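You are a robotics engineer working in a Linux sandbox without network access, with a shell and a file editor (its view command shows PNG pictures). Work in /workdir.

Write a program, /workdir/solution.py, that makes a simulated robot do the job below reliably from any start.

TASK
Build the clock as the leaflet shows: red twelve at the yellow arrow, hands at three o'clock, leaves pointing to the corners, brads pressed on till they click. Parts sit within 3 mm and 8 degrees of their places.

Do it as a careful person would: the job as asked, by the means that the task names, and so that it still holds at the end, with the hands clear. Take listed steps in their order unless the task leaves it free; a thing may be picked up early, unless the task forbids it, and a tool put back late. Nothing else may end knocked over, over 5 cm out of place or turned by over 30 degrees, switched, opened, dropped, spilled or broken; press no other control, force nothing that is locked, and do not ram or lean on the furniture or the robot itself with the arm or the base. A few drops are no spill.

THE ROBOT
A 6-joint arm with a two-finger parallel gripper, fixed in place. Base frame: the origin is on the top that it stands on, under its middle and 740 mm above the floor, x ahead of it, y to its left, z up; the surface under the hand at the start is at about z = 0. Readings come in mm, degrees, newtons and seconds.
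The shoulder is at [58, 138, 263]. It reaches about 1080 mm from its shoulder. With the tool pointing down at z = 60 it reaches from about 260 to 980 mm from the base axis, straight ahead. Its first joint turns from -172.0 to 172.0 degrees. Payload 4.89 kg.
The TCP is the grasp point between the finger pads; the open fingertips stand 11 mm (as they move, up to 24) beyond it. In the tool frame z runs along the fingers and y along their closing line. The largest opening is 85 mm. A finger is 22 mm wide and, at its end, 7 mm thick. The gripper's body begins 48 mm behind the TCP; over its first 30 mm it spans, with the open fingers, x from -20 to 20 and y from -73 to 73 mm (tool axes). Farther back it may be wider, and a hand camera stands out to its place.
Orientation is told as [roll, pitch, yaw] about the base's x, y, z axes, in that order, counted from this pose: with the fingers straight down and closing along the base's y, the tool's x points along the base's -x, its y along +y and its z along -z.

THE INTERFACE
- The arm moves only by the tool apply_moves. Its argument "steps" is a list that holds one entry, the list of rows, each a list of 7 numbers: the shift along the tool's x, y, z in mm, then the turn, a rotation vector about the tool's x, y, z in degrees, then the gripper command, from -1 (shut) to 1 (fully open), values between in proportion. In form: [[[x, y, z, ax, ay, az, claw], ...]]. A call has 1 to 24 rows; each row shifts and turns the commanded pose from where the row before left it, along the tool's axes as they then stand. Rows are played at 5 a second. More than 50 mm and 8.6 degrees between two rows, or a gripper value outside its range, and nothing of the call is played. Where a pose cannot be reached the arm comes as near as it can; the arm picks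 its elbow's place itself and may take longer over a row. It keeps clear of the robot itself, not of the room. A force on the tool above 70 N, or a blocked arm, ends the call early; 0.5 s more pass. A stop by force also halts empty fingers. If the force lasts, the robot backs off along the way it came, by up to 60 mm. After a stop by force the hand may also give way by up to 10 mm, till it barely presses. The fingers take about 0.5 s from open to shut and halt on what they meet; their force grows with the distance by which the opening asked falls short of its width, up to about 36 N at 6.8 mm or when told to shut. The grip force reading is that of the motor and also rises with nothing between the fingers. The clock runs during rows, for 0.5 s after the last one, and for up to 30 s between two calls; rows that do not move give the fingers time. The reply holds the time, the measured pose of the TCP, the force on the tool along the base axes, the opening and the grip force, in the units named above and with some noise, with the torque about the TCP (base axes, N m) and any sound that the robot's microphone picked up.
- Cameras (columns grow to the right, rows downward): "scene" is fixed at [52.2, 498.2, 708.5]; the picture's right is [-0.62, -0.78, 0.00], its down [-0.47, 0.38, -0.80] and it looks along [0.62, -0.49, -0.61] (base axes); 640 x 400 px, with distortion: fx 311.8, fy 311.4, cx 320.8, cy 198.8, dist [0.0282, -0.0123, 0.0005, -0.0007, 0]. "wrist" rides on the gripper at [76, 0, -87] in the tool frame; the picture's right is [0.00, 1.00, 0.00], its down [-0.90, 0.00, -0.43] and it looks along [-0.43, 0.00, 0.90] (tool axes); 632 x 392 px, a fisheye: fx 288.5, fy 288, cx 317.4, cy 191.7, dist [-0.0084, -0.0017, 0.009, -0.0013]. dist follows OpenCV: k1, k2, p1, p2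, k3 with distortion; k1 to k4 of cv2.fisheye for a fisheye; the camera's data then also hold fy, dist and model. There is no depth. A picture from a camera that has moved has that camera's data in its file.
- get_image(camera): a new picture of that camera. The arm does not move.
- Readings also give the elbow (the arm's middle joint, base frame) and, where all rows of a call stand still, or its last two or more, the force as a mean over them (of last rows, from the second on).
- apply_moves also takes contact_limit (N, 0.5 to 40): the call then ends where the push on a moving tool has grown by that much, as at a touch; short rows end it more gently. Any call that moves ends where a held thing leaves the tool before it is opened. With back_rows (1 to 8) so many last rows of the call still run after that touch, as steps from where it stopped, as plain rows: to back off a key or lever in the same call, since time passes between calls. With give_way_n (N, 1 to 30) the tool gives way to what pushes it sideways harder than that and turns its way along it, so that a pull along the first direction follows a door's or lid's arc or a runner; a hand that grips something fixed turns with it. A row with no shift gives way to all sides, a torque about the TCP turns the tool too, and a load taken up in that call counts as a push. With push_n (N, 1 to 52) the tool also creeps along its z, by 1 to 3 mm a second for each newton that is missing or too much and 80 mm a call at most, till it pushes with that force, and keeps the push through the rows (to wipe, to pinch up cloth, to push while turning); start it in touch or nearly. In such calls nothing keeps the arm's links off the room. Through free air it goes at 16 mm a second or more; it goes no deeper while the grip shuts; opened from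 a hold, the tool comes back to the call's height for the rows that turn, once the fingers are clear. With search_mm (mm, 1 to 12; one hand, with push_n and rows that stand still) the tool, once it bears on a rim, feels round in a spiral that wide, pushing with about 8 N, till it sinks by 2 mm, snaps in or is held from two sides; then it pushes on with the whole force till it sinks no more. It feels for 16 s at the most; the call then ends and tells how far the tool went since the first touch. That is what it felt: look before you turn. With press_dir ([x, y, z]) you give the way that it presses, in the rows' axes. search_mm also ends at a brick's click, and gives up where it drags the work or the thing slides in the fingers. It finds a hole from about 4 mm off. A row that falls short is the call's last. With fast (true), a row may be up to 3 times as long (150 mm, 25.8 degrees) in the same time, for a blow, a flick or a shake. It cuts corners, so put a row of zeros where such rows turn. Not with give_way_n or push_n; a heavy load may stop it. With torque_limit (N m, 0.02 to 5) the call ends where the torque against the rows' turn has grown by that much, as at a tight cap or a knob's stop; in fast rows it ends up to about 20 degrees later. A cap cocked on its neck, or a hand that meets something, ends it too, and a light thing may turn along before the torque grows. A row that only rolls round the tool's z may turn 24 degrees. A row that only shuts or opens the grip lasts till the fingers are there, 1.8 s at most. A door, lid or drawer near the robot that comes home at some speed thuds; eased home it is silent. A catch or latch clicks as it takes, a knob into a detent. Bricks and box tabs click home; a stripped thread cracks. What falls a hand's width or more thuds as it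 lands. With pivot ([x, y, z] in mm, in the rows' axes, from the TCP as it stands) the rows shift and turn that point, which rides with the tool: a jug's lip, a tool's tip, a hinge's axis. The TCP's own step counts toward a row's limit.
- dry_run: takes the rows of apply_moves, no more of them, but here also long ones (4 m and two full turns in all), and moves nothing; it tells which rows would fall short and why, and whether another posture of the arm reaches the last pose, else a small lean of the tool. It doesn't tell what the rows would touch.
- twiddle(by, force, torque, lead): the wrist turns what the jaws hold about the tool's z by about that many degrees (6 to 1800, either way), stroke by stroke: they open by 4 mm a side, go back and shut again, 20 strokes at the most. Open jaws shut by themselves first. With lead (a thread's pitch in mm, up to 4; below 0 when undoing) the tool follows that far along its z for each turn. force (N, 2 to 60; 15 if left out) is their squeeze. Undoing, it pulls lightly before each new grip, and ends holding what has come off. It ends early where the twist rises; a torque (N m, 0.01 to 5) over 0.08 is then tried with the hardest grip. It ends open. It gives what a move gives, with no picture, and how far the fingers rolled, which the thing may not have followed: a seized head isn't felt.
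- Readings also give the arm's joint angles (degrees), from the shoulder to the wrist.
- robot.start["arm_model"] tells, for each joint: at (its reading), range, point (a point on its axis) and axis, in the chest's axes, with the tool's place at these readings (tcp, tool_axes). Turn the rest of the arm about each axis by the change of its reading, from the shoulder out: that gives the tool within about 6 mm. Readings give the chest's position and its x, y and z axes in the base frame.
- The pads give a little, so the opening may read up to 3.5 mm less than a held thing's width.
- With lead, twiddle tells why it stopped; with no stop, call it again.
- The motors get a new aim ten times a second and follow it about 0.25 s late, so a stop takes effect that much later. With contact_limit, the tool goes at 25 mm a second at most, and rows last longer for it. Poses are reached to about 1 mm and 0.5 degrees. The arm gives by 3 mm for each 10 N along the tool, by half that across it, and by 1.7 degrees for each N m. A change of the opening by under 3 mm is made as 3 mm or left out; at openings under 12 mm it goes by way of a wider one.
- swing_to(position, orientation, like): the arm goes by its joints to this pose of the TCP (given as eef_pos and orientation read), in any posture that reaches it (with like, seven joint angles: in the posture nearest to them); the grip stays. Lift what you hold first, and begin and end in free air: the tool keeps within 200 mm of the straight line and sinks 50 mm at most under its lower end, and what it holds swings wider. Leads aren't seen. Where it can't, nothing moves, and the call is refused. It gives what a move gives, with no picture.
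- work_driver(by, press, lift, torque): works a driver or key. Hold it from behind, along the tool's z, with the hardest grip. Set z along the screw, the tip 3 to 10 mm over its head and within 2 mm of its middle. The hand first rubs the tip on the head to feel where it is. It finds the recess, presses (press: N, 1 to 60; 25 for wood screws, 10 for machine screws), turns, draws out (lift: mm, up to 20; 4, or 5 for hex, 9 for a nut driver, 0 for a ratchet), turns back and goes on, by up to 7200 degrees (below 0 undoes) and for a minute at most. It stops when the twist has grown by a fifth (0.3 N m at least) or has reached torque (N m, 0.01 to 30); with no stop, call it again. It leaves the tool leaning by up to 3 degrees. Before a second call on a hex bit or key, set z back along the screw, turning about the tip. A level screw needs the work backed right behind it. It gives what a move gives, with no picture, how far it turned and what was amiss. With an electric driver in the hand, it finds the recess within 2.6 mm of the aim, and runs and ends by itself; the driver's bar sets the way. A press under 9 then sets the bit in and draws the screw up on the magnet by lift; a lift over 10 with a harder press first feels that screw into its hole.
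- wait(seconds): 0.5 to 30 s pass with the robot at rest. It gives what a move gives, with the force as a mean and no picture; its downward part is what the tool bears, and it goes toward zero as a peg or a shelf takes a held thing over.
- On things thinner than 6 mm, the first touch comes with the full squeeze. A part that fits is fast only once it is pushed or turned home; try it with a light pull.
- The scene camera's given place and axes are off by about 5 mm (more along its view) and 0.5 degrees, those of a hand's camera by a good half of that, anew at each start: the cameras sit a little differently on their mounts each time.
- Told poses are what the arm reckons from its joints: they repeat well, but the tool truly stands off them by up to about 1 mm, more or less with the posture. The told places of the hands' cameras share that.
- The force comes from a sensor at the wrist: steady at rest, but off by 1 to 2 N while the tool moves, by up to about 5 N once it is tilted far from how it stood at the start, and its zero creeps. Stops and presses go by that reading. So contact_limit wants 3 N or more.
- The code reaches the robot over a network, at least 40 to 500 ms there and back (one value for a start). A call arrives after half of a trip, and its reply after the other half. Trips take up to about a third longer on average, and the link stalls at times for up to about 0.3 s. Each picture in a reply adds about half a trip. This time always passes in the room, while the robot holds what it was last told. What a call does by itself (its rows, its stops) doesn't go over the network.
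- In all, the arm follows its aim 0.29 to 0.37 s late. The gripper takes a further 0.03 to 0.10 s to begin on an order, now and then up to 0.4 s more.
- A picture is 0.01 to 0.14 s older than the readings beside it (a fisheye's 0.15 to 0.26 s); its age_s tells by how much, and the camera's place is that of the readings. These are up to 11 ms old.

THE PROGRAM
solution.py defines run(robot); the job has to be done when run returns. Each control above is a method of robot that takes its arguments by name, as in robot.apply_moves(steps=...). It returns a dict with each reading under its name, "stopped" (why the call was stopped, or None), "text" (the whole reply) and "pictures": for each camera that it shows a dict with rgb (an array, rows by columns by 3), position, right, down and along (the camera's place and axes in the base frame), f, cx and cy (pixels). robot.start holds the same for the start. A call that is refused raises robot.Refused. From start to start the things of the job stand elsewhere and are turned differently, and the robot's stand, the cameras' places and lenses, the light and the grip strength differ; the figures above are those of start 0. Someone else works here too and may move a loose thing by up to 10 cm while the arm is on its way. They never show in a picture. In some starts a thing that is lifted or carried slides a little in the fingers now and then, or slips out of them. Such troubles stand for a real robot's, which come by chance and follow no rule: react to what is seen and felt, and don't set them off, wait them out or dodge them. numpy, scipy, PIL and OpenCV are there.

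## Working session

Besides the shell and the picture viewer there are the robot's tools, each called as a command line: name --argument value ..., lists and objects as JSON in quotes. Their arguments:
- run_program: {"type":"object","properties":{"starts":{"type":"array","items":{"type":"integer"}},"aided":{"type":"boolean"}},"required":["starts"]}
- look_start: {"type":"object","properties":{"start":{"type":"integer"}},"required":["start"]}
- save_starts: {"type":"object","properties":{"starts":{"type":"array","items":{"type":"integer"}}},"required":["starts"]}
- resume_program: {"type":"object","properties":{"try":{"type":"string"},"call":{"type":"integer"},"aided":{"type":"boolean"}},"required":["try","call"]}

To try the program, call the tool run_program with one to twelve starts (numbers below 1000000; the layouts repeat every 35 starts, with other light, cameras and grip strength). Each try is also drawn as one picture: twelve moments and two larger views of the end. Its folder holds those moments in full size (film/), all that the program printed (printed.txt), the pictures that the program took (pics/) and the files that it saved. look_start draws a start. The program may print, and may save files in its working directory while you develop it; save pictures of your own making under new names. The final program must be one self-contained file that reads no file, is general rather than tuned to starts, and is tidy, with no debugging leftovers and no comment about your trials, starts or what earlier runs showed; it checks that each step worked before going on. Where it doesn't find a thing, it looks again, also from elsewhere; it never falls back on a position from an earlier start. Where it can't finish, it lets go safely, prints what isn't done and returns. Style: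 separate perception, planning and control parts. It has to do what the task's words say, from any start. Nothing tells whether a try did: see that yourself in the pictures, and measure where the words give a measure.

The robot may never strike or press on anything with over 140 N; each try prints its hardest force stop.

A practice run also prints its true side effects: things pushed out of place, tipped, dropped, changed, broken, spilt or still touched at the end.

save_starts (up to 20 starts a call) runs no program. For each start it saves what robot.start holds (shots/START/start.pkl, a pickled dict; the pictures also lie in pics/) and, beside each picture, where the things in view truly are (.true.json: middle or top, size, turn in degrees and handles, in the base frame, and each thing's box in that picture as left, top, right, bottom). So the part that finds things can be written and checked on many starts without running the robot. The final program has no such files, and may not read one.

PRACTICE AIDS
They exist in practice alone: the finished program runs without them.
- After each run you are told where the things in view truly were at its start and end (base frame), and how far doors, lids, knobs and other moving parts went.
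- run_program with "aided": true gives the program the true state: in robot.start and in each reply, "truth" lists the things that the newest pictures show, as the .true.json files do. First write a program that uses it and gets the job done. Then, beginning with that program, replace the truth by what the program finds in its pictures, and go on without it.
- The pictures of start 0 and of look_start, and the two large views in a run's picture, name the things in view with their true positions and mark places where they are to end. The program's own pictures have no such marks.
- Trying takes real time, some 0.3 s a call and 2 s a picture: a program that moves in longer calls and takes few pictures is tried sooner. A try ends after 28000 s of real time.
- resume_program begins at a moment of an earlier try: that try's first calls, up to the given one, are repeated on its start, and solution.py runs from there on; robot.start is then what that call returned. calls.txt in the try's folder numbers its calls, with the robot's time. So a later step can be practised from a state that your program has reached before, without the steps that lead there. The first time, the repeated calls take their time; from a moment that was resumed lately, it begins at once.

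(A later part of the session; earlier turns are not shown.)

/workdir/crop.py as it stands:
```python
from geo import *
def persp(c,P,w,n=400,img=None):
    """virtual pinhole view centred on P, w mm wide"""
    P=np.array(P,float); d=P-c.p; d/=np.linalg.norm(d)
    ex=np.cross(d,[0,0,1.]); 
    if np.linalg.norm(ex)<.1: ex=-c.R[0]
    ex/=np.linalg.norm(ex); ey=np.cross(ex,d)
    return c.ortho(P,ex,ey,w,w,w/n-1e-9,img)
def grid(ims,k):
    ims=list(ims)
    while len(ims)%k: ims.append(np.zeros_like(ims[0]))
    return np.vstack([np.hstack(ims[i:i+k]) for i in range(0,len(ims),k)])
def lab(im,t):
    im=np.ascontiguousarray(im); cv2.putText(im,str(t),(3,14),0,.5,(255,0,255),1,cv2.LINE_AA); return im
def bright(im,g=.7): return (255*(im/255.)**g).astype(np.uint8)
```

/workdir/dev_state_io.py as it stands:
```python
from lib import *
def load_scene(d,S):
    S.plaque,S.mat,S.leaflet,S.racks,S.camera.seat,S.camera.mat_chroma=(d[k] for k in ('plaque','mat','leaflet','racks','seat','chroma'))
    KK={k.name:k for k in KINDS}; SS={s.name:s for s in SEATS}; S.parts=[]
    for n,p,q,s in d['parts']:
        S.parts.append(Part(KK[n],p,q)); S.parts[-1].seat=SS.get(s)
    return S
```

```bash
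cd /workdir && cat src/k_arm.py src/m_scout.py src/h_space.py
```

```text
# ======================================================================================
# Control: moving the arm and the jaws.
# ======================================================================================

class Arm:
    """Plays lists of tool poses on the robot and keeps its latest readings."""

    ROWS_PER_CALL = 24
    STEP, TURN = 44.0, 7.6
    GRAIN = np.array([1, 1, 1, 0.5, 0.5, 0.5])    # the arm moves by whole multiples of these

    def __init__(self, robot):
        self.robot = robot
        self.reply, self.clicks = robot.start, 0
        self.claw = float(np.clip(2 * robot.start["opening"] / WIDEST - 1, -1, 1))

    @property
    def tool(self):
        rotation = Rotation.from_euler("xyz", self.reply["orientation"], degrees=True)
        return pose(self.reply["eef_pos"], rotation.as_matrix() @ TOOL_DOWN)

    @property
    def opening(self):
        return self.reply["opening"]

    @property
    def force(self):
        return np.array(self.reply["force"])

    def holds(self, width):
        """Whether the jaws press on something that is at least this wide."""
        return self.opening > width and self.reply["finger_force"] > 0.8

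    @property
    def stopped(self):
        return bool(self.reply["stopped"]) or any("out of reach" in key for key in self.reply)

    @property
    def jolted(self):
        """Whether the robot stopped for a thing that has only stirred in the jaws."""
        return "left the tool" in self.reply["text"] and self.holds(2)

    def row(self, start, goal):
        change = np.hstack([apply(invert(start), goal[:3, 3]), turn_between(start, goal)])
        return (change / self.GRAIN).round() * self.GRAIN

    def subdivided(self, poses, step):
        """The way from the present pose through these, in steps that fit into one row each."""
        way = []
        for start, goal in zip([self.tool, *poses], poses):
            count = int(max(distance(start, goal) / step,
                            np.linalg.norm(turn_between(start, goal)) / self.TURN)) + 1
            way += [blend(start, goal, k / count) for k in range(1, count + 1)]
        return way

    def rows(self, way):
        rows, last = [], self.tool
        for goal in way:
            row = self.row(last, goal)
            rows.append([*row.tolist(), self.claw])
            last = last @ nudged(np.eye(4), row)
        return rows

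    def still(self, count):
        return [[0.0] * 6 + [self.claw]] * count

    def play(self, rows, **options):
        """Plays the rows; False if the robot stopped on the way."""
        for k in range(0, len(rows), self.ROWS_PER_CALL):
            self.reply = self.robot.apply_moves(steps=[rows[k:k + self.ROWS_PER_CALL]], **options)
            self.clicks += any(sound in str(self.reply.get("heard")) for sound in ("snap", "click"))
            if self.stopped:
                return False
        return True

    def can_follow(self, poses):
        """Whether the robot itself finds all of these poses in reach, one after the other."""
        poses = poses[::-(len(poses) // self.ROWS_PER_CALL + 1)][::-1]
        rows = [[*self.row(a, b).tolist(), self.claw] for a, b in zip([self.tool, *poses], poses)]
        return "would fall short" not in self.robot.dry_run(steps=[rows])

    def move(self, poses, step=STEP, rest=2, **options):
        """Moves through the poses; False if the robot is stopped on the way by more than a jolt."""
        for _ in range(8):
            way = self.subdivided(poses, step)
            if self.play(self.rows(way) + self.still(rest), **options):
                return True
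            if not self.jolted:
                break
            gone = np.argmin([distance(self.tool, T) + np.linalg.norm(turn_between(self.tool, T))
                              for T in way])
            poses = way[min(gone + 1, len(way) - 1):]
        return False

    def reach(self, goal, step=STEP, **options):
        """Moves straight to the goal, and then by what is still amiss."""
        for _ in range(3):
            if not self.move([goal], step, 1, **options):
                return False
            if (np.abs(apply(invert(self.tool), goal[:3, 3])) < 0.6).all():
                break
        return True

    def lift(self, height):
        return self.move([shifted(self.tool, height * Z)], 12, 0)

    def feel_to(self, goal, step=2.5, force=4):
        """Moves slowly to the goal; True if the tool touches something on the way."""
        return not self.move([goal], step, 0, contact_limit=force)

    def press(self, force):
        """Pushes straight down with this force."""
        down = self.tool[:3, :3].T @ -Z
        self.play(self.still(6), push_n=force, press_dir=down.tolist())

    def set_opening(self, opening):
        self.claw = float(np.clip(2 * opening / WIDEST - 1, -1, 1))
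        self.play(self.still(4))

    def squeeze(self, openings):
        """Shuts the jaws to one opening after the other, and a step more if they press on nothing."""
        for opening in openings:
            self.set_opening(opening)
        if opening > 20 and not self.holds(0):
            self.set_opening(opening - 3)

    def picture(self, camera):
        reply = self.robot.get_image(camera="wrist")
        return View(camera, reply["pictures"]["wrist"], self.tool, self.opening)
# ======================================================================================
# Looking about: taking the hand camera where the scene needs it.
# ======================================================================================

class Trouble(Exception):
    """A step has not worked."""


class Scout:
    """Moves the hand about and keeps the scene up to date."""

    # Spots on and round the mat that are looked at, in a first and in a second round.
    SURVEYS = ([(x, -100) for x in (300, 120, -120, -330)]
               + [(x, 40) for x in (-420, -270, -120, 120, 270, 420)]
               + [(x, 185) for x in (420, 290, 150, 0, -150, -290, -420)],
               [(x, -200) for x in (-480, -320, -160, 0, 160, 320, 480)]
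               + [(x, -30) for x in (490, 350, 200, 0, -200, -350, -490)]
               + [(x, 120) for x in (-490, -350, -210, -70, 70, 210, 350, 490)]
               + [(x, 260) for x in (430, 280, -280, -430)])

    def __init__(self, arm, planner, scene):
        self.arm, self.planner, self.scene = arm, planner, scene

    def picture(self):
        return self.arm.picture(self.scene.camera)

    def travel(self, goal, space, gap=12, load=np.zeros((0, 3))):
        """Takes the tool to the goal by a free way; False if there is none or it is cut short."""
        ways = self.planner.routes(self.arm.tool, goal, space, self.arm.opening, gap, load)
        way = first(filter(self.arm.can_follow, itertools.islice(ways, 12)))
        return way is not None and self.arm.move(way)

    def set_opening(self, opening, space):
        """Opens or shuts the empty jaws, first rising clear of what they would sweep over."""
        low, high = sorted([opening, self.arm.opening])
        if high - low > 2:
            swept = np.vstack([pad_points(low, (high - low) / 2), hand_points(high)])
            lack = 6 - space.clearance(self.arm.tool[None], swept, 3)[0]
            if 0 < lack < 100:
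                self.arm.lift(lack + 1)
            self.arm.set_opening(opening)

    def look_at(self, target, reach, space, gap=14, wish=None, unlike=()):
        """A list with a picture of the target from about that far, or an empty one."""
        self.set_opening(WIDEST, space)
        places = self.planner.viewpoint(target, reach, space, self.arm.opening, gap, self.arm.tool,
                                        wish, unlike)
        for place in itertools.islice(places, 6):
            if self.travel(place, space, gap):
                return [self.picture()]
        return []

    def look_round(self, target, reach, gap=14):
        """Pictures of the target from two sides."""
        space = map_of(self.scene)
        views = self.look_at(target, reach, space, gap)
        return views + self.look_at(target, reach, space, gap, None, [target - v.eye for v in views])

    def overview(self):
        """Pictures of the whole table from high up."""
        self.arm.move([shifted(self.arm.tool, (335 - self.arm.tool[2, 3]) * Z)])
        base, space, views = self.planner.kinematics.points[0] * (1, 1, 0), map_of(self.scene), []
        for bearing in (30, -10, -50):
            if self.travel(tool_pose(base + turn(Z, bearing) @ X * 420 + 335 * Z, bearing), space):
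                views.append(self.picture())
        return views

    def find_workplace(self):
        """Finds the plaque and the mat, calibrates the camera on the plaque, and finds the parts."""
        scene, views = self.scene, self.overview()
        if not (scene.find_plaque(views) and scene.find_mat(views)):
            raise Trouble("the plaque and the mat are not to be seen")
        space, middle, close = map_of(scene), scene.plaque[:3, 3], []
        for yaw, back, tilt in ((-120, 87, 0), (-90, 122, 25), (-40, 122, 0), (0, 122, 30),
                                (40, 87, 0), (90, 122, 25), (120, 87, 0)):
            yaw += heading(middle)
            direction = turn(Z, yaw) @ turn(Y, -tilt) @ -Z
            if self.travel(tool_pose(middle - back * direction, yaw, direction), space, 25):
                close.append(self.picture())
        if not scene.calibrate(close):
            raise Trouble("the camera could not be calibrated on the plaque")
        views = self.survey(self.SURVEYS[0])
        scene.find_racks(views + close)
        self.gather(views)

    def survey(self, spots):
        space, mat = map_of(self.scene), self.scene.mat
        return [view for spot in spots for view in self.look_at(
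            apply(mat, (*spot, 2)), 235, space, 30, -Z + 0.15 * mat[:3, 1])]

    def gather(self, views):
        """Finds the missing parts in the pictures, and takes a closer look at doubtful ones."""
        scene = self.scene
        for part in scene.find_parts(scene.missing(), views):
            if part.kind in scene.missing() and not claimed(part.middle, scene.parts):
                scene.parts.append(part)
                self.inspect(part)

    def inspect(self, part, reach=8):
        """Measures a part afresh from two sides; if it isn't there, it is struck off the scene."""
        views = self.look_round(part.middle, 135 + part.kind.radius / 2)
        seen = self.scene.refit(part, views, reach)
        found = seen is not None and seen.quality > LIKELY
        if found:
            part.doubted &= distance(part.pose, seen.pose) < 4
            part.pose, part.quality, part.close_views = seen.pose, seen.quality, views
        else:
            self.scene.parts.remove(part)
        return found

    def review(self, part):
        """Finds a part again that may have rolled or been pushed a little way."""
        if not self.inspect(part, 18):
            self.search_near(part.middle)

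    def find_plaque_again(self):
        self.scene.find_plaque(self.overview())

    def search_near(self, point):
        """Looks for missing parts round a point."""
        self.gather(self.look_round(np.array([*point[:2], MAT_TOP]), 230, 35))

    def look_into(self, seat):
        """Looks whether a missing part has dropped into its seat."""
        part = Part(seat.kind, self.scene.plaque @ seat.pose, 0)
        views = self.look_round(part.middle, 135 + part.kind.radius / 2)
        part = self.scene.on_seat(part, seat, views)
        if part.quality > SURE:
            part.close_views = views
            self.scene.parts.append(part)

    def find(self, seat):
        """A loose part for the seat, measured well enough to plan a grasp, or None.

        One that is in the seat's way comes first, and one that has given trouble last."""
        scene, kind, surveys = self.scene, seat.kind, list(self.SURVEYS)
        place = (scene.plaque @ seat.pose)[:3, 3]
        while True:
            loose = [part for part in scene.parts if part.kind is kind and part.seat is None]
            if loose:
                part = min(loose, key=lambda part: (
                    not part.covers(place, 20), part.troubles // 2,
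                    -scene.floor_at(part.middle)[0], part.tilt))
                if part.close_views or (part.tilt < 0.1 and kind is not SPRIG) or self.inspect(part):
                    return part
                self.search_near(part.middle)
            elif surveys:
                self.gather(self.survey(surveys.pop(0)))
                if surveys and all(part.kind is not kind or part.seat for part in scene.parts):
                    self.look_into(seat)
            else:
                return None
# ======================================================================================
# Planning: free space, routes and viewpoints.
# ======================================================================================

class HeightMap:
    """The workplace as a map of heights, to test tool poses against."""

    ORIGIN, SIZE = np.array([-300.0, -900.0]), (1750, 1550)
    COARSE, STEP = 5, 0.1
    TALL = 2000.0

    def __init__(self):
        self.heights = np.zeros(self.SIZE, np.int16)
        self._widened = {}

    def add(self, triangles):
        """Raises the map to the highest corner of each triangle."""
        corners = (triangles[..., :2] - self.ORIGIN).round().astype(np.int32)
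        low = np.clip(corners.min(axis=(0, 1)), 0, None)
        high = np.maximum(corners.max(axis=(0, 1)) + 1, low)
        region = self.heights[low[1]:high[1], low[0]:high[0]]
        if region.size:
            layer, tops = np.zeros_like(region), triangles[..., 2].max(axis=1)
            for k in np.argsort(tops):
                cv2.fillConvexPoly(layer, corners[k] - low, round(tops[k] / self.STEP))
            np.maximum(region, layer, out=region)
        self._widened.clear()

    def at(self, points, margin=0):
        """The greatest height within the margin of each point."""
        cell = 1 if margin < 8 else self.COARSE
        if margin not in self._widened:
            heights = self.heights
            if cell > 1:
                heights = cv2.dilate(heights, np.ones((cell, cell), np.uint8))
                heights = np.ascontiguousarray(heights[cell // 2::cell, cell // 2::cell])
            size = 2 * round(margin / cell) + 1
            self._widened[margin] = cv2.dilate(
                heights, cv2.getStructuringElement(cv2.MORPH_ELLIPSE, (size, size)))
        heights = self._widened[margin]
        index = ((points[..., :2] - self.ORIGIN + 0.5) / cell).astype(int)
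        return self.STEP * heights[np.clip(index[..., 1], 0, heights.shape[0] - 1),
                                   np.clip(index[..., 0], 0, heights.shape[1] - 1)]

    def clearance(self, tools, points, margin):
        """For each tool pose, how high the lowest of these points on the tool stays."""
        clouds = (placed_by(batch, points) for batch in batches(tools, 100))
        return np.concatenate([(cloud[..., 2] - self.at(cloud, margin)).min(axis=1)
                               for cloud in clouds])


def pad_points(opening, gap=0.0):
    """Points on the fingertips, all the way from this opening to one that is a gap wider a side."""
    half, tip = opening / 2, fingertip(opening)
    pads = both_sides((-11, half, tip - 38), (11, half + 7 + gap, tip))
    points = np.concatenate([box_points(*pad, 3.2) for pad in pads])
    return points[(np.abs(points[:, 0]) > 10.9) | (points[:, 2] > tip - 0.1)]


def hand_points(opening):
    return np.concatenate([box_points(*part, 13) for part in finger_links(opening) + HAND_BODY])


def placed_by(tools, points):
    return points @ tools[:, :3, :3].transpose(0, 2, 1) + tools[:, None, :3, 3]


def nearest_to_segment(points, start, end):
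    """For each row, the least distance of its points from its segment."""
    along, points = (end - start)[:, None], points - start[:, None]
    share = np.clip(np.sum(points * along, axis=2) / np.sum(along * along, axis=2), 0, 1)
    return np.linalg.norm(points - share[..., None] * along, axis=2).min(axis=1)


def hand_clear(tools, space, opening):
    return space.clearance(tools, hand_points(opening), 7) > 4


def map_of(scene, but=None, low=False):
    """The heights of the workplace; walls are taken to stand close behind and beside the mat.

    For what stays low, there is room under the sides of the leaning leaflet."""
    space = HeightMap()
    space.add(stand_triangles())
    if scene.mat is not None:
        x, y = MAT_HALF
        space.add(apply(scene.mat, sheet(rectangle(MAT_HALF))))
        for near, far in (((-2000, y + 230), (2000, 2000)), ((-2000, -y), (-x - 200, 2000))):
            space.add(apply(scene.mat, box((*near, 0), (*far, HeightMap.TALL))))
        (width, length), lean = LEAFLET_HALF, np.radians(LEAFLET_LEAN)
        for up in np.arange(0, 2 * length, 8.0):
            top, back = 6 + (up + 8) * np.cos(lean), 2 * length * np.sin(lean) + 30
            half = width - 40 if low and top > 80 else width + 2
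            front = up * np.sin(lean) - 2
            space.add(apply(scene.leaflet, box((-half, front, 0),
                                               (half, front + 6 if low and top <= 80 else back, top))))
    if scene.plaque is not None:
        space.add(apply(scene.plaque, np.concatenate(PLAQUE_SOLID)))
    for T, half in zip(scene.racks, RACK_HALVES):
        space.add(apply(T, rack_solid(half)))
    for part in scene.parts:
        if part is not but:
            space.add(part.solid)
    return space


class Planner:
    """Chooses tool poses that the arm reaches without touching anything, and ways to them."""

    LINK_RADIUS = 62
    UNSEEN = 48.0    # how high a part may reach that lies where none is known

    def __init__(self, kinematics):
        self.kinematics = kinematics

    def postures(self, tools, space, opening):
        """For each pose the joints, whether the arm takes it without coming near itself, and
        whether its links and the hand's body stay clear of the workplace."""
        joints, reached = self.kinematics.inverse(tools)
        _, points, axes = self.kinematics.forward(joints)
        hand = placed_by(tools, hand_points(opening))
        wrist = np.stack([tools[:, :3, 3] - length * tools[:, :3, 2]
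                          for length in (170, 205, 245, 280)] + [points[:, 4]], axis=1)
        elbow = points[:, 2] + 131 * axes[:, 1]
        for start, end, room in ((points[:, 0], points[:, 1], 143), (points[:, 1], elbow, 135)):
            reached &= nearest_to_segment(hand, start, end) > 90
            reached &= nearest_to_segment(wrist, start, end) > room
        forearm = np.linspace(points[:, 3], points[:, 2], 6, axis=1)
        links = np.concatenate([forearm, wrist[:, [0, 2, 4]]], axis=1)
        room = (links[..., 2] - space.at(links, self.LINK_RADIUS)).min(axis=1)
        return joints, reached, (room > self.LINK_RADIUS) & hand_clear(tools, space, opening)

    def arm_clear(self, tools, space, opening):
        """Which poses are in reach with the hand's body and the arm's links clear."""
        good = hand_clear(tools, space, opening)
        if good.any():
            _, reached, clear = self.postures(tools[good], space, opening)
            good[good] = reached & clear
        return good

    def sweep(self, start, goal):
        """Poses from start to goal, turning the way round that the last joint allows."""
        joints = self.kinematics.inverse(np.array([start, goal]))[0]
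        swing = joints[1] - joints[0]
        spin = swing[0] - swing[-1]
        spin += wrap(yaw_of(goal) - yaw_of(start) - spin)
        lean = angle(start[:3, 2], goal[:3, 2])
        count = int(max(distance(start, goal) / 36, np.hypot(spin, lean) / 6.5)) + 1
        return np.array([tool_pose(start[:3, 3] + share * (goal[:3, 3] - start[:3, 3]),
                                   yaw_of(start) + share * spin,
                                   start[:3, 2] + share * (goal[:3, 2] - start[:3, 2]))
                         for share in np.linspace(0, 1, count + 1)[1:]])

    def routes(self, start, goal, space, opening, gap, load):
        """Yields free ways between two poses: straight, over the top, or by way of the middle.

        The arm may rise out of a tight spot, and work its way out of a strained posture."""
        def lifted(T, height):
            return shifted(T, max(0, height - T[2, 3]) * Z)

        def middle(T):
            base = self.kinematics.points[0] * (1, 1, 0)
            position = base + 400 * unit((T[:3, 3] - base) * (1, 1, 0)) + T[2, 3] * Z
            return tool_pose(position, yaw_of(T))

        ways = [[]]
        for heights in ((75, 95, 115, 140), (175, 215, 335)):
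            ends = [(lifted(start, height), lifted(goal, height)) for height in heights]
            ways += [[up, down] for up, down in ends]
            for up, down in ends[1:]:
                ways += [[up, middle(up), down], [up, middle(down), down],
                         [up, middle(up), middle(down), down], [middle(up), middle(down)],
                         [middle(up), down], [up, middle(down)]]
        tips = np.vstack([pad_points(opening), load])
        least = min(gap, space.clearance(np.array([start, goal]), tips, 5).min() - 1)
        for stations in ways:
            stations = [start] + stations + [goal]
            way = np.concatenate([self.sweep(a, b) for a, b in zip(stations, stations[1:])])
            fine = np.array([blend(a, b, share) for a, b in zip([start, *way], way)
                             for share in (0.25, 0.5, 0.75, 1)])
            aside = np.minimum(*(np.linalg.norm((fine - end)[:, :2, 3], axis=1) for end in (start, goal)))
            low = placed_by(fine, tips)[..., 2].min(axis=1) < self.UNSEEN
            if ((space.clearance(fine, tips, 5) < np.where(aside > 15, gap, least))
                    | (low & (aside > 15))).any():
                continue
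            poses = np.array([start, *way])
            joints, reached, clear = self.postures(poses, space, opening)
            reached |= ~np.logical_or.accumulate(reached)
            clear |= [np.linalg.norm((T - start)[:2, 3]) + np.linalg.norm(turn_between(T, start)) < 8
                      for T in poses]
            if (reached & clear).all() and np.abs(np.diff(joints, axis=0)).max() < 40:
                yield way

    def viewpoint(self, target, reach, space, opening, gap, now, wish=None, unlike=()):
        """A tool pose from which the hand camera sees the target from about that far.

        wish is the line of sight that is preferred; those in unlike are to be avoided."""
        candidates, costs, sights = [], [], []
        for yaw in np.arange(-180, 180, 15.0):
            forward, left = turn(Z, yaw) @ X, turn(Z, yaw) @ Y
            for pitch, roll in ((0, 0), (12, 0), (25, 0), (40, 0), (-14, 0), (-28, 0), (-42, 0),
                                (0, 20), (0, -20), (-20, 20), (-20, -20), (20, 20), (20, -20)):
                direction = -Z + np.tan(np.radians(pitch)) * forward + np.tan(np.radians(roll)) * left
                T = tool_pose((0, 0, 0), yaw, direction)
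                for slant, longer in ((28, 1), (10, 1), (22, 1.25), (0, 1.25), (10, 1.6)):
                    sight = T[:3, :3] @ turn(Y, -slant) @ Z
                    position = target - longer * reach * sight - T[:3, :3] @ CAMERA_PLACE
                    candidates.append(shifted(T, position))
                    sights.append(sight)
                    costs.append(np.hypot(pitch, roll) / 30 + 4 * (longer - 1) + (28 - slant) / 60)
        candidates, costs, sights = np.array(candidates), np.array(costs), np.array(sights)
        costs += np.abs(wrap(yaw_of(candidates) - yaw_of(now))) / 250
        costs += np.clip(angle(sights, -Z) - 45, 0, None) / 8
        if wish is not None:
            costs += angle(sights, wish) / 12
        for other in unlike:
            costs += np.clip(42 - angle(sights, other), 0, None) / 8
        for back in (25, 45, 70):
            blocker = target - back * sights
            costs += 3 * (space.at(blocker) > blocker[:, 2] + 2)
        order = np.argsort(costs)
        for batch in np.array_split(order, 12):
            batch = batch[space.clearance(candidates[batch], pad_points(opening), 5) > gap]
            yield from candidates[batch[self.arm_clear(candidates[batch], space, opening)]]
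```

```bash
cd /workdir && grep -n "brad of the teal" -A25 runs/050_start99/log.txt | cut -c1-200 | head -60; echo -----; grep -n "brad of the hands" -A60 runs/050_start85/log.txt | cut -c1-220 | head -120
```

```text
181:== #318 brad of the teal gear t=498 cpu=148/274MB
182-    318 take brad [614.83  76.86   9.55] 0.0 w 16 5.5 tilt 12.0 11.86 tip [-2.48  0.    1.97] short 0.0
183-    322 bore 0.04
184-    322 measure 1.11 [ 1.42  0.51 -4.28] 0.0
185-    322 measured [ 0.64  0.43 -1.55] [-0.  0.  0.] T:none
186-    324 grip 16.0 20.8 [-0.44 -0.31 -1.24]
187-    328 plaque 0.52 [-0.04 -0.1   0.13]
188-    331 plaque 0.51 [-0.3   0.17  0.31]
189-    331 before T:none
190-    331 in hand 0.19 0.2 [-0.09 -0.09  0.  ] 0.0 [ 0.55 -0.09 -0.91] [-0.   -2.52  0.  ]
191-    331 after  T:none
192-    332 above [ 0.53 -0.31]
193-    333 height 3.33 1.6 [0.1 1.2 0.3]
194-    334 height 1.53 1.6 [1.7 2.1 0. ]
195-    337 plaque 0.58 [ 0.03 -0.22  0.16]
196-    337 on seat 1.32 [-0.4  -0.29  3.42] [ 0.16  0.11 30.  ]
197-    344 plaque 0.69 [-0.02  0.13  0.11]
198-    344 on seat 1.17 [-0.03 -0.45  0.22] [ 0.16  0.11 29.88]
199-    344 seated T:none T:none
200:brad of the teal gear: the brad did not click
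201-    347 plaque 0.77 [ 0.29  0.19 -0.07]
202-    347 on seat 1.3 [ 0.11 -0.12  1.06] [ 0.16  0.11 29.93]
203-    347 seated T:none T:none
204:brad of the teal gear: the brad did not click
205-    348 plaque 0.77 [-0.01 -0.01 -0.01]
206-    348 on seat 1.31 [0.25 0.01 1.3 ] [ 0.16  0.11 29.93]
207-    348 seated T:none T:none
208:brad of the teal gear: the brad did not click
209-    349 plaque 0.76 [ 0.01 -0.   -0.02]
210-    349 on seat 1.32 [ 0.08 -0.14  1.08] [ 0.16  0.11 29.93]
211-    349 seated T:none T:none
212:brad of the teal gear: the brad did not click
213-    350 plaque 0.76 [-0.01  0.02  0.04]
214-    350 on seat 1.33 [0.2  0.   1.22] [ 0.16  0.11 29.9 ]
215-    350 seated T:none T:none
216:brad of the teal gear: the brad did not click
217-    351 plaque 0.76 [ 0.01 -0.02 -0.04]
218-    351 on seat 1.31 [0.18 0.04 1.33] [ 0.16  0.11 29.93]
219-    351 seated T:none T:none
220:brad of the teal gear: the brad did not click
221-    352 plaque 0.76 [ 0.01 -0.    0.01]
222-    352 on seat 1.29 [ 0.13 -0.08  1.09] [ 0.16  0.11 29.92]
223-    352 seated T:none T:none
224:brad of the teal gear: the brad did not click
225-    353 plaque 0.76 [-0.04  0.05  0.04]
226-    353 on seat 1.31 [ 0.22 -0.01  1.25] [ 0.16  0.11 29.92]
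227-    353 seated T:none T:none
228:brad of the teal gear: the brad did not click
229-    354 plaque 0.77 [ 0.04 -0.01 -0.01]
230-    354 on seat 1.33 [ 0.17 -0.1   1.12] [ 0.16  0.11 29.93]
231-    354 seated T:none T:none
232:brad of the teal gear: the brad did not click
233-    355 plaque 0.77 [ 0.01 -0.01 -0.01]
234-    355 on seat 1.32 [0.21 0.02 1.29] [ 0.16  0.11 29.92]
235-    355 seated T:none T:none
236:brad of the teal gear: the brad did not click
237-    356 plaque 0.76 [-0.01 -0.01 -0.02]
238-    356 on seat 1.3 [ 0.18 -0.1   1.09] [ 0.16  0.11 29.92]
239-    356 seated T:none T:none
240:brad of the teal gear: the brad did not click
-----
462:== #473 brad of the hands t=698 cpu=148/287MB
463-    525 bore 0.62
464-    525 bore 0.62
465-    525 bore 0.63
466-    525 bore 0.63
467-    525 bore 0.63
468-    525 bore 0.62
469-    525 bore -0.0
470-    525 bore -0.0
471-    525 bore -0.0
472-    525 bore -0.0
473-    525 bore -0.0
474-    525 bore -0.0
475-    525 bore -0.11
476-    525 bore -0.11
477-    525 bore -0.06
478-    525 bore -0.09
479-    525 bore -0.0
480-    525 bore -0.09
481-    525 bore -0.02
482-    525 bore -0.01
483-    525 bore -0.0
484-    525 bore -0.0
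485-    525 bore -0.0
486-    525 bore -0.01
487-    525 bore 0.0
488-    525 bore 0.0
489-    525 bore 0.0
490-    525 bore -0.0
491-    525 bore 0.0
492-    525 bore 0.0
493-    525 bore 0.0
494-    525 bore 0.0
495-    525 bore 0.0
496-    525 bore -0.0
497-    525 bore 0.0
498-    525 bore 0.0
499-    525 bore -0.0
500-    525 bore -0.0
501-    525 bore -0.0
502-    525 bore -0.0
503-    525 bore -0.0
504-    525 bore -0.0
505-    525 bore -0.01
506-    525 bore -0.01
507-    525 bore -0.01
508-    525 bore -0.01
509-    525 bore -0.01
510-    525 bore -0.01
511-    525 bore -0.0
512-    525 bore -0.0
513-    525 bore -0.0
514-    525 bore -0.0
515-    525 bore -0.0
516-    525 bore -0.0
517-    525 bore -0.0
518-    525 bore -0.0
519-    525 bore -0.0
520-    525 bore -0.0
521-    525 bore -0.0
522-    525 bore -0.0
--
580:brad of the hands: the part does not seem to lie as it did
581-    542 take brad [565.65 114.84  39.86] 180.0 w 16 5.5 tilt 48.0 60.0 tip [1.17 4.38 2.7 ] short 6.16
582-    546 bore 0.03
583-    546 measure 0.4 [ 0.96 -3.1   5.84] 0.0
584-    546 measured [0. 0. 0.] [ 0.  0. -0.] T:none
585-    550 grip 14.8 41.8 [-0.06  0.78 -0.22]
586-   #553  [597.0, 176.7, 95.5] F [1.0, 2.1, 0.7] op 0.0 30.9 {'stopped in row 15': 'the held thing left the tool; the commanded pose is now the measured one'}
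587-    560 bore -0.03
588-    560 bore -0.05
589-    560 bore -0.03
590-    560 bore -0.05
591-    560 bore -0.03
592-    560 bore -0.03
593-    560 bore -0.0
594-    560 bore -0.0
595-    560 bore -0.0
596-    560 bore -0.0
597-    560 bore -0.0
598-    560 bore -0.0
599-    560 bore -0.0
600-    560 bore -0.0
601-    560 bore -0.0
602-    560 bore -0.0
603-    560 bore -0.0
604-    560 bore -0.0
605-    560 bore -0.02
606-    560 bore -0.0
607-    560 bore -0.02
608-    560 bore -0.02
609-    560 bore -0.01
610-    560 bore -0.04
611-    560 bore -0.01
612-    560 bore -0.0
613-    560 bore -0.01
614-    560 bore -0.01
615-    560 bore -0.02
616-    560 bore -0.01
617-    560 bore -0.0
618-    560 bore -0.0
619-    560 bore -0.0
620-    560 bore -0.01
621-    560 bore -0.0
622-    560 bore -0.0
623-    560 bore -0.0
624-    560 bore -0.0
625-    560 bore -0.0
626-    560 bore -0.0
627-    560 bore -0.0
628-    560 bore -0.0
629-    560 bore -0.02
630-    560 bore -0.02
631-    560 bore -0.01
632-    560 bore -0.02
633-    560 bore -0.01
634-    560 bore -0.02
635-    560 bore -0.01
636-    560 bore -0.01
637-    560 bore -0.01
```

```bash
cd /workdir && cat data.py dev_run.py | head -220
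```

```text
from lib import *
from crop import save,bright,grid,lab
import pickle,os,time
np.set_printoptions(suppress=True,linewidth=170,precision=2)
RUNS=['007_start5','007_start10','008_start0','008_start28','009_start56','009_start69','009_start46','009_start41','009_start50','009_start64']
def load(r):
    o,M,T,st=pickle.load(open(f'runs/{r}/shots.pkl','rb')); cam=Camera()
    V={}
    for x in o: V.setdefault(x[0],[]).append(View(cam,*x[1:]))
    f=f'runs/{r}/cal.pkl'
    if not os.path.exists(f):
        plq=[t for t in T if t['name'].startswith('clock')][0]
        P0=pose([*plq['centre'][:2],28],turn(Z,plq['yaw']))
        def place(x,v): return invert(v.told@nudged(np.eye(4),x[6:12]))@nudged(P0,x[:6])
        x,sc=align(PLAQUE,V['cal'],place,[5,5,5,.2,.2,2,4,4,4,.5,.5,.5],(5,4,2.5,1.5,1,.5,.3,.3))
        print(r,x.round(2),round(sc,2)); cam.seat=nudged(np.eye(4),x[6:12]); P=nudged(P0,x[:6])
        pts=apply(P,np.array([(a,b,-20) for a in np.linspace(-150,150,20) for b in (-115,115)]))
        ch=np.median(np.concatenate([sampled(v.layer('chroma'),v.project(pts[v.shows(pts)])[None])[0] for v in V['cal']]),0)[:2]
        pickle.dump((cam.seat,ch,P),open(f,'wb'))
    cam.seat,cam.mat_chroma,P=pickle.load(open(f,'rb'))
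    return V,M,T,P
def crop(v,P,w,n=300,draw=(),layer=None):
    P=np.array(P,float); e=v.eye; d=unit(P-e); ex=np.cross(d,Z); ex=unit(ex if np.linalg.norm(ex)>.05 else -v.pose[:3,0]); ey=np.cross(ex,d)
    a=(np.arange(n)+.5)/n*w-w/2; G=P+a[None,:,None]*ex-a[:,None,None]*ey
    src=v.rgb if layer is None else np.dstack([(255*v.layer(l)).astype(np.uint8) for l in (layer*3)[:3]])
    im=bright(cv2.remap(src,v.project(G).astype(np.float32),None,cv2.INTER_CUBIC)).copy()
    for sh,T in draw:
        sh=getattr(sh,'shape',sh) if not isinstance(sh,np.ndarray) else sh
        Q=apply(T,sh.points[sh.visible_edges(apply(invert(T),e))[0]]) if hasattr(sh,'points') else apply(T,sh)
        Q=e+(Q-e)*(((P-e)@d)/((Q-e)@d))[:,None]-P
        for q in Q: cv2.circle(im,(int((q@ex/w+.5)*n*8-4),int((-q@ey/w+.5)*n*8-4)),7,(255,0,255),-1,cv2.LINE_AA,3)
    return im
def kind_of(name):
    return {'cream':RING,'short':HOUR_HAND,'long':MINUTE_HAND,'gold':GOLD_GEAR,'teal':TEAL_GEAR,'orange':ORANGE_GEAR,'white':WHITE_GEAR,'wooden':BOBBIN,'red':RED_FLOWER,'yellow':YELLOW_FLOWER,'blue':BLUE_FLOWER,'green':SPRIG}.get(name.split()[0])
def scene(r):
    V,M,T,P=load(r); S=Scene(); S.camera=V['cal'][0].camera
    S.plaque,S.mat,S.leaflet,S.racks,pp=pickle.load(open(f'runs/{r}/scene.pkl','rb'))
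    KK={k.name:k for k in globals().values() if isinstance(k,Kind)}
    S.parts=[Part(KK[n],p,q) for n,p,q in pp]; return V,M,T,S
def nearest(vs,h,n=3): return sorted([v for v in vs if v.shows(h)[0]],key=lambda v:np.linalg.norm(v.eye-h))[:n]
import json,glob
from dev_state_io import load_scene
def run_data(r,ck=None):
    """scene at checkpoint ck (default last) and views by call number"""
    C,L=pickle.load(open(f'runs/{r}/ck.pkl','rb')); S=load_scene(C[ck or max(C)],Scene()); V={}
    files=sorted(f for f in glob.glob(f'runs/{r}/pics/*_wrist.png') if not f.endswith('/000_wrist.png'))
    files.sort(key=lambda f:int(os.path.basename(f).split('_')[0]))
    class Lazy(dict):
        def __missing__(self,n):
            k=[x[0] for x in L].index(n); f=files[k]; p=json.load(open(f[:-3]+'json')); p['rgb']=cv2.imread(f)[...,::-1].copy()
            self[n]=View(S.camera,p,L[k][1],L[k][2]); return self[n]
    V=Lazy(); V.numbers=[x[0] for x in L]; V.C=C; return S,V
def raw_views(r,S,n=None):
    """views of a run without checkpoints (opening taken as 85)"""
    C,L=pickle.load(open('runs/046_start21/ck.pkl','rb'))
    fs=sorted(glob.glob(f'runs/{r}/pics/*_wrist.png'),key=lambda f:int(f.split('/')[-1].split('_')[0]))
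    def pic(f):
        p=json.load(open(f[:-3]+'json')); p['rgb']=cv2.imread(f)[...,::-1].copy(); return p
    f0=sorted(glob.glob('runs/046_start21/pics/*_wrist.png'),key=lambda f:int(f.split('/')[-1].split('_')[0]))[1]
    mount=invert(L[0][1])@View(S.camera,pic(f0),np.eye(4),85).told
    return [View(S.camera,pic(f),View(S.camera,pic(f),np.eye(4),85).told@invert(mount),85) for f in fs[1:n]]
_fill,_audit=Builder.fill,Builder.audit
def fill(self,seat):
    self.arm.play(self.arm.still(1)); checkpoint(seat.name,self.scene,self.arm); return _fill(self,seat)
def audit(self):
    self.arm.play(self.arm.still(1)); checkpoint('audit',self.scene,self.arm); r=_audit(self)
    if r: print('audit',[p.seat.name for p in r])
    return r
Builder.fill,Builder.audit=fill,audit
def run(robot):
    robot,arm,P,S=setup(robot); scout=Scout(arm,P,S); B=Builder(scout)
    try:
        if S.plaque is None: scout.find_workplace()
        B.build(); print('BUILT')
    except Trouble as t: print('FAILED',t)
    finally:
        arm.play(arm.still(1)); checkpoint('end',S,arm)
    B.withdraw()
```

```bash
cd /workdir && sed -n '462,$p' runs/050_start85/log.txt | grep -v " bore " | cut -c1-220 | head -150; ls runs/050_start85; 
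```

```text
== #473 brad of the hands t=698 cpu=148/287MB
    531 take brad [565.7  114.84  39.86] 180.0 w 16 5.5 tilt 48.0 60.0 tip [1.17 4.38 2.7 ] short 6.16
    535 measure 0.42 [ 2.29 -4.82  5.24] 0.0
brad of the hands: the part does not seem to lie as it did
    542 take brad [565.65 114.84  39.86] 180.0 w 16 5.5 tilt 48.0 60.0 tip [1.17 4.38 2.7 ] short 6.16
    546 measure 0.4 [ 0.96 -3.1   5.84] 0.0
    546 measured [0. 0. 0.] [ 0.  0. -0.] T:none
    550 grip 14.8 41.8 [-0.06  0.78 -0.22]
   #553  [597.0, 176.7, 95.5] F [1.0, 2.1, 0.7] op 0.0 30.9 {'stopped in row 15': 'the held thing left the tool; the commanded pose is now the measured one'}
brad of the hands: the part has slipped out of the fingers
    567 take brad [603.42 128.8   11.36] 0.0 w 16 5.5 tilt 0.0 0.06 tip [ 0.   0.  -1.5] short 0.0
    572 measure 0.63 [ 2.1  -0.31  2.02] 0.0
    572 measured [ 3.36  0.13 -0.  ] [-0.  0. -0.] T:none
    574 grip 12.4 41.8 [-0.04  0.06 -0.3 ]
    578 plaque 0.76 [ 0.21 -0.08  0.11]
    581 plaque 0.77 [-0.45  0.03 -0.11]
    581 before T:[-57.2 -95.1  32. ] yaw+0.0 tilt 0/0
    581 in hand 0.22 0.27 [-2.23 -0.01  0.  ] 0.0 [ 0.13 -0.02 -3.65] [-0.   -0.92  0.  ]
    581 after  T:[-59.4 -95.1  31.9] yaw+0.0 tilt 0/0
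    582 above [ 0.28 -0.39]
    583 height 8.49 1.6 [ 0.8 -0.8  0.6]
    584 height 8.49 1.6 [ 1.2 -0.3  0.5]
    588 plaque 0.78 [ 0.41 -0.08  0.13]
    588 before T:none
    588 in hand 0.19 0.26 [1.03 0.01 0.  ] 0.0 [ 0.64 -0.04  1.39] [-0.   -5.07  0.03]
    588 after  T:none
    591 above [0.2  0.17]
    592 height 5.9 1.6 [ 0.4 -0.7  2.8]
    593 height 5.9 1.6 [ 0.  -0.6  3.4]
    597 plaque 0.75 [-0.23  0.18  0.05]
    597 before T:[-60.1 -93.8  26.5] yaw+0.0 tilt 0/0
    597 in hand 0.25 0.25 [0.87 0.02 0.  ] 0.0 [0.2  0.01 1.16] [-0.  -0.9  0. ]
    597 after  T:[-59.2 -93.8  26.6] yaw+0.0 tilt 0/0
    598 above [0.54 0.06]
    599 height 4.36 1.6 [ 1.1 -0.9  1.8]
    600 height 4.36 1.6 [ 1.  -0.8  2.5]
    604 plaque 0.77 [-0.1  -0.02 -0.24]
    604 before T:[-59.9 -94.3  27. ] yaw+0.0 tilt 0/0
    604 in hand 0.27 0.28 [-0.49 -0.    0.  ] 0.0 [ 0.21 -0.02 -0.76] [-0.   -1.88  0.  ]
    604 after  T:[-60.4 -94.3  27. ] yaw+0.0 tilt 0/0
    606 above [0.24 0.3 ]
    607 height 4.74 1.6 [ 0.8 -0.9  4. ]
    608 height 4.84 1.6 [ 1.6 -1.   1.5]
    612 plaque 0.78 [ 0.31 -0.21  0.09]
    612 before T:[-60.3 -94.3  26.5] yaw+0.0 tilt 0/0
    612 in hand 0.27 0.28 [ 0.35 -0.01  0.  ] 0.0 [ 0.06 -0.    0.71] [-0.   -0.66  0.  ]
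    612 after  T:[-60.  -94.3  26.5] yaw+0.0 tilt 0/0
    614 above [0.37 0.09]
    615 height 3.31 1.6 [ 1.1 -0.5  3.1]
    616 height 3.21 1.6 [ 0.  -0.3  7.3]
    617 height 2.91 1.6 [-2.  -0.4 13.2]
    618 height 2.51 1.6 [-2.2  0.3 13.1]
    619 height 2.11 1.6 [-3.4  0.2 15.8]
    622 plaque 0.75 [-0.01  0.21  0.06]
    622 on seat 0.12 [0.15 0.03 1.15] [  -0.02    0.08 -164.98]
    629 plaque 0.78 [ 0.01 -0.07  0.17]
    629 on seat 0.13 [-0.1  -0.04  8.01] [  -0.02    0.08 -164.99]
    629 seated T:none T:none
brad of the hands: the part is not in its seat
brad of the hands: there is no way to grip the part
brad of the hands: there is no way to grip the part
    762 on seat 0.15 [-0.24  0.13  1.34] [ 0.05  0.02 -0.  ]
brad of the hands: there is no way to grip the part
brad of the hands: there is no way to grip the part
brad of the hands: there is no way to grip the part
brad of the hands: there is no way to grip the part
brad of the hands: there is no way to grip the part
brad of the hands: there is no way to grip the part
brad of the hands: there is no way to grip the part
brad of the hands: there is no way to grip the part
brad of the hands: there is no way to grip the part
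brad of the hands: there is no way to grip the part
brad of the hands: there is no way to grip the part
FAILED the brad of the hands could not be put in place
== #1040 end t=1725 cpu=402/387MB
calls.txt
ck.pkl
film
film.png
log.txt
pics
printed.txt
solution.py
```

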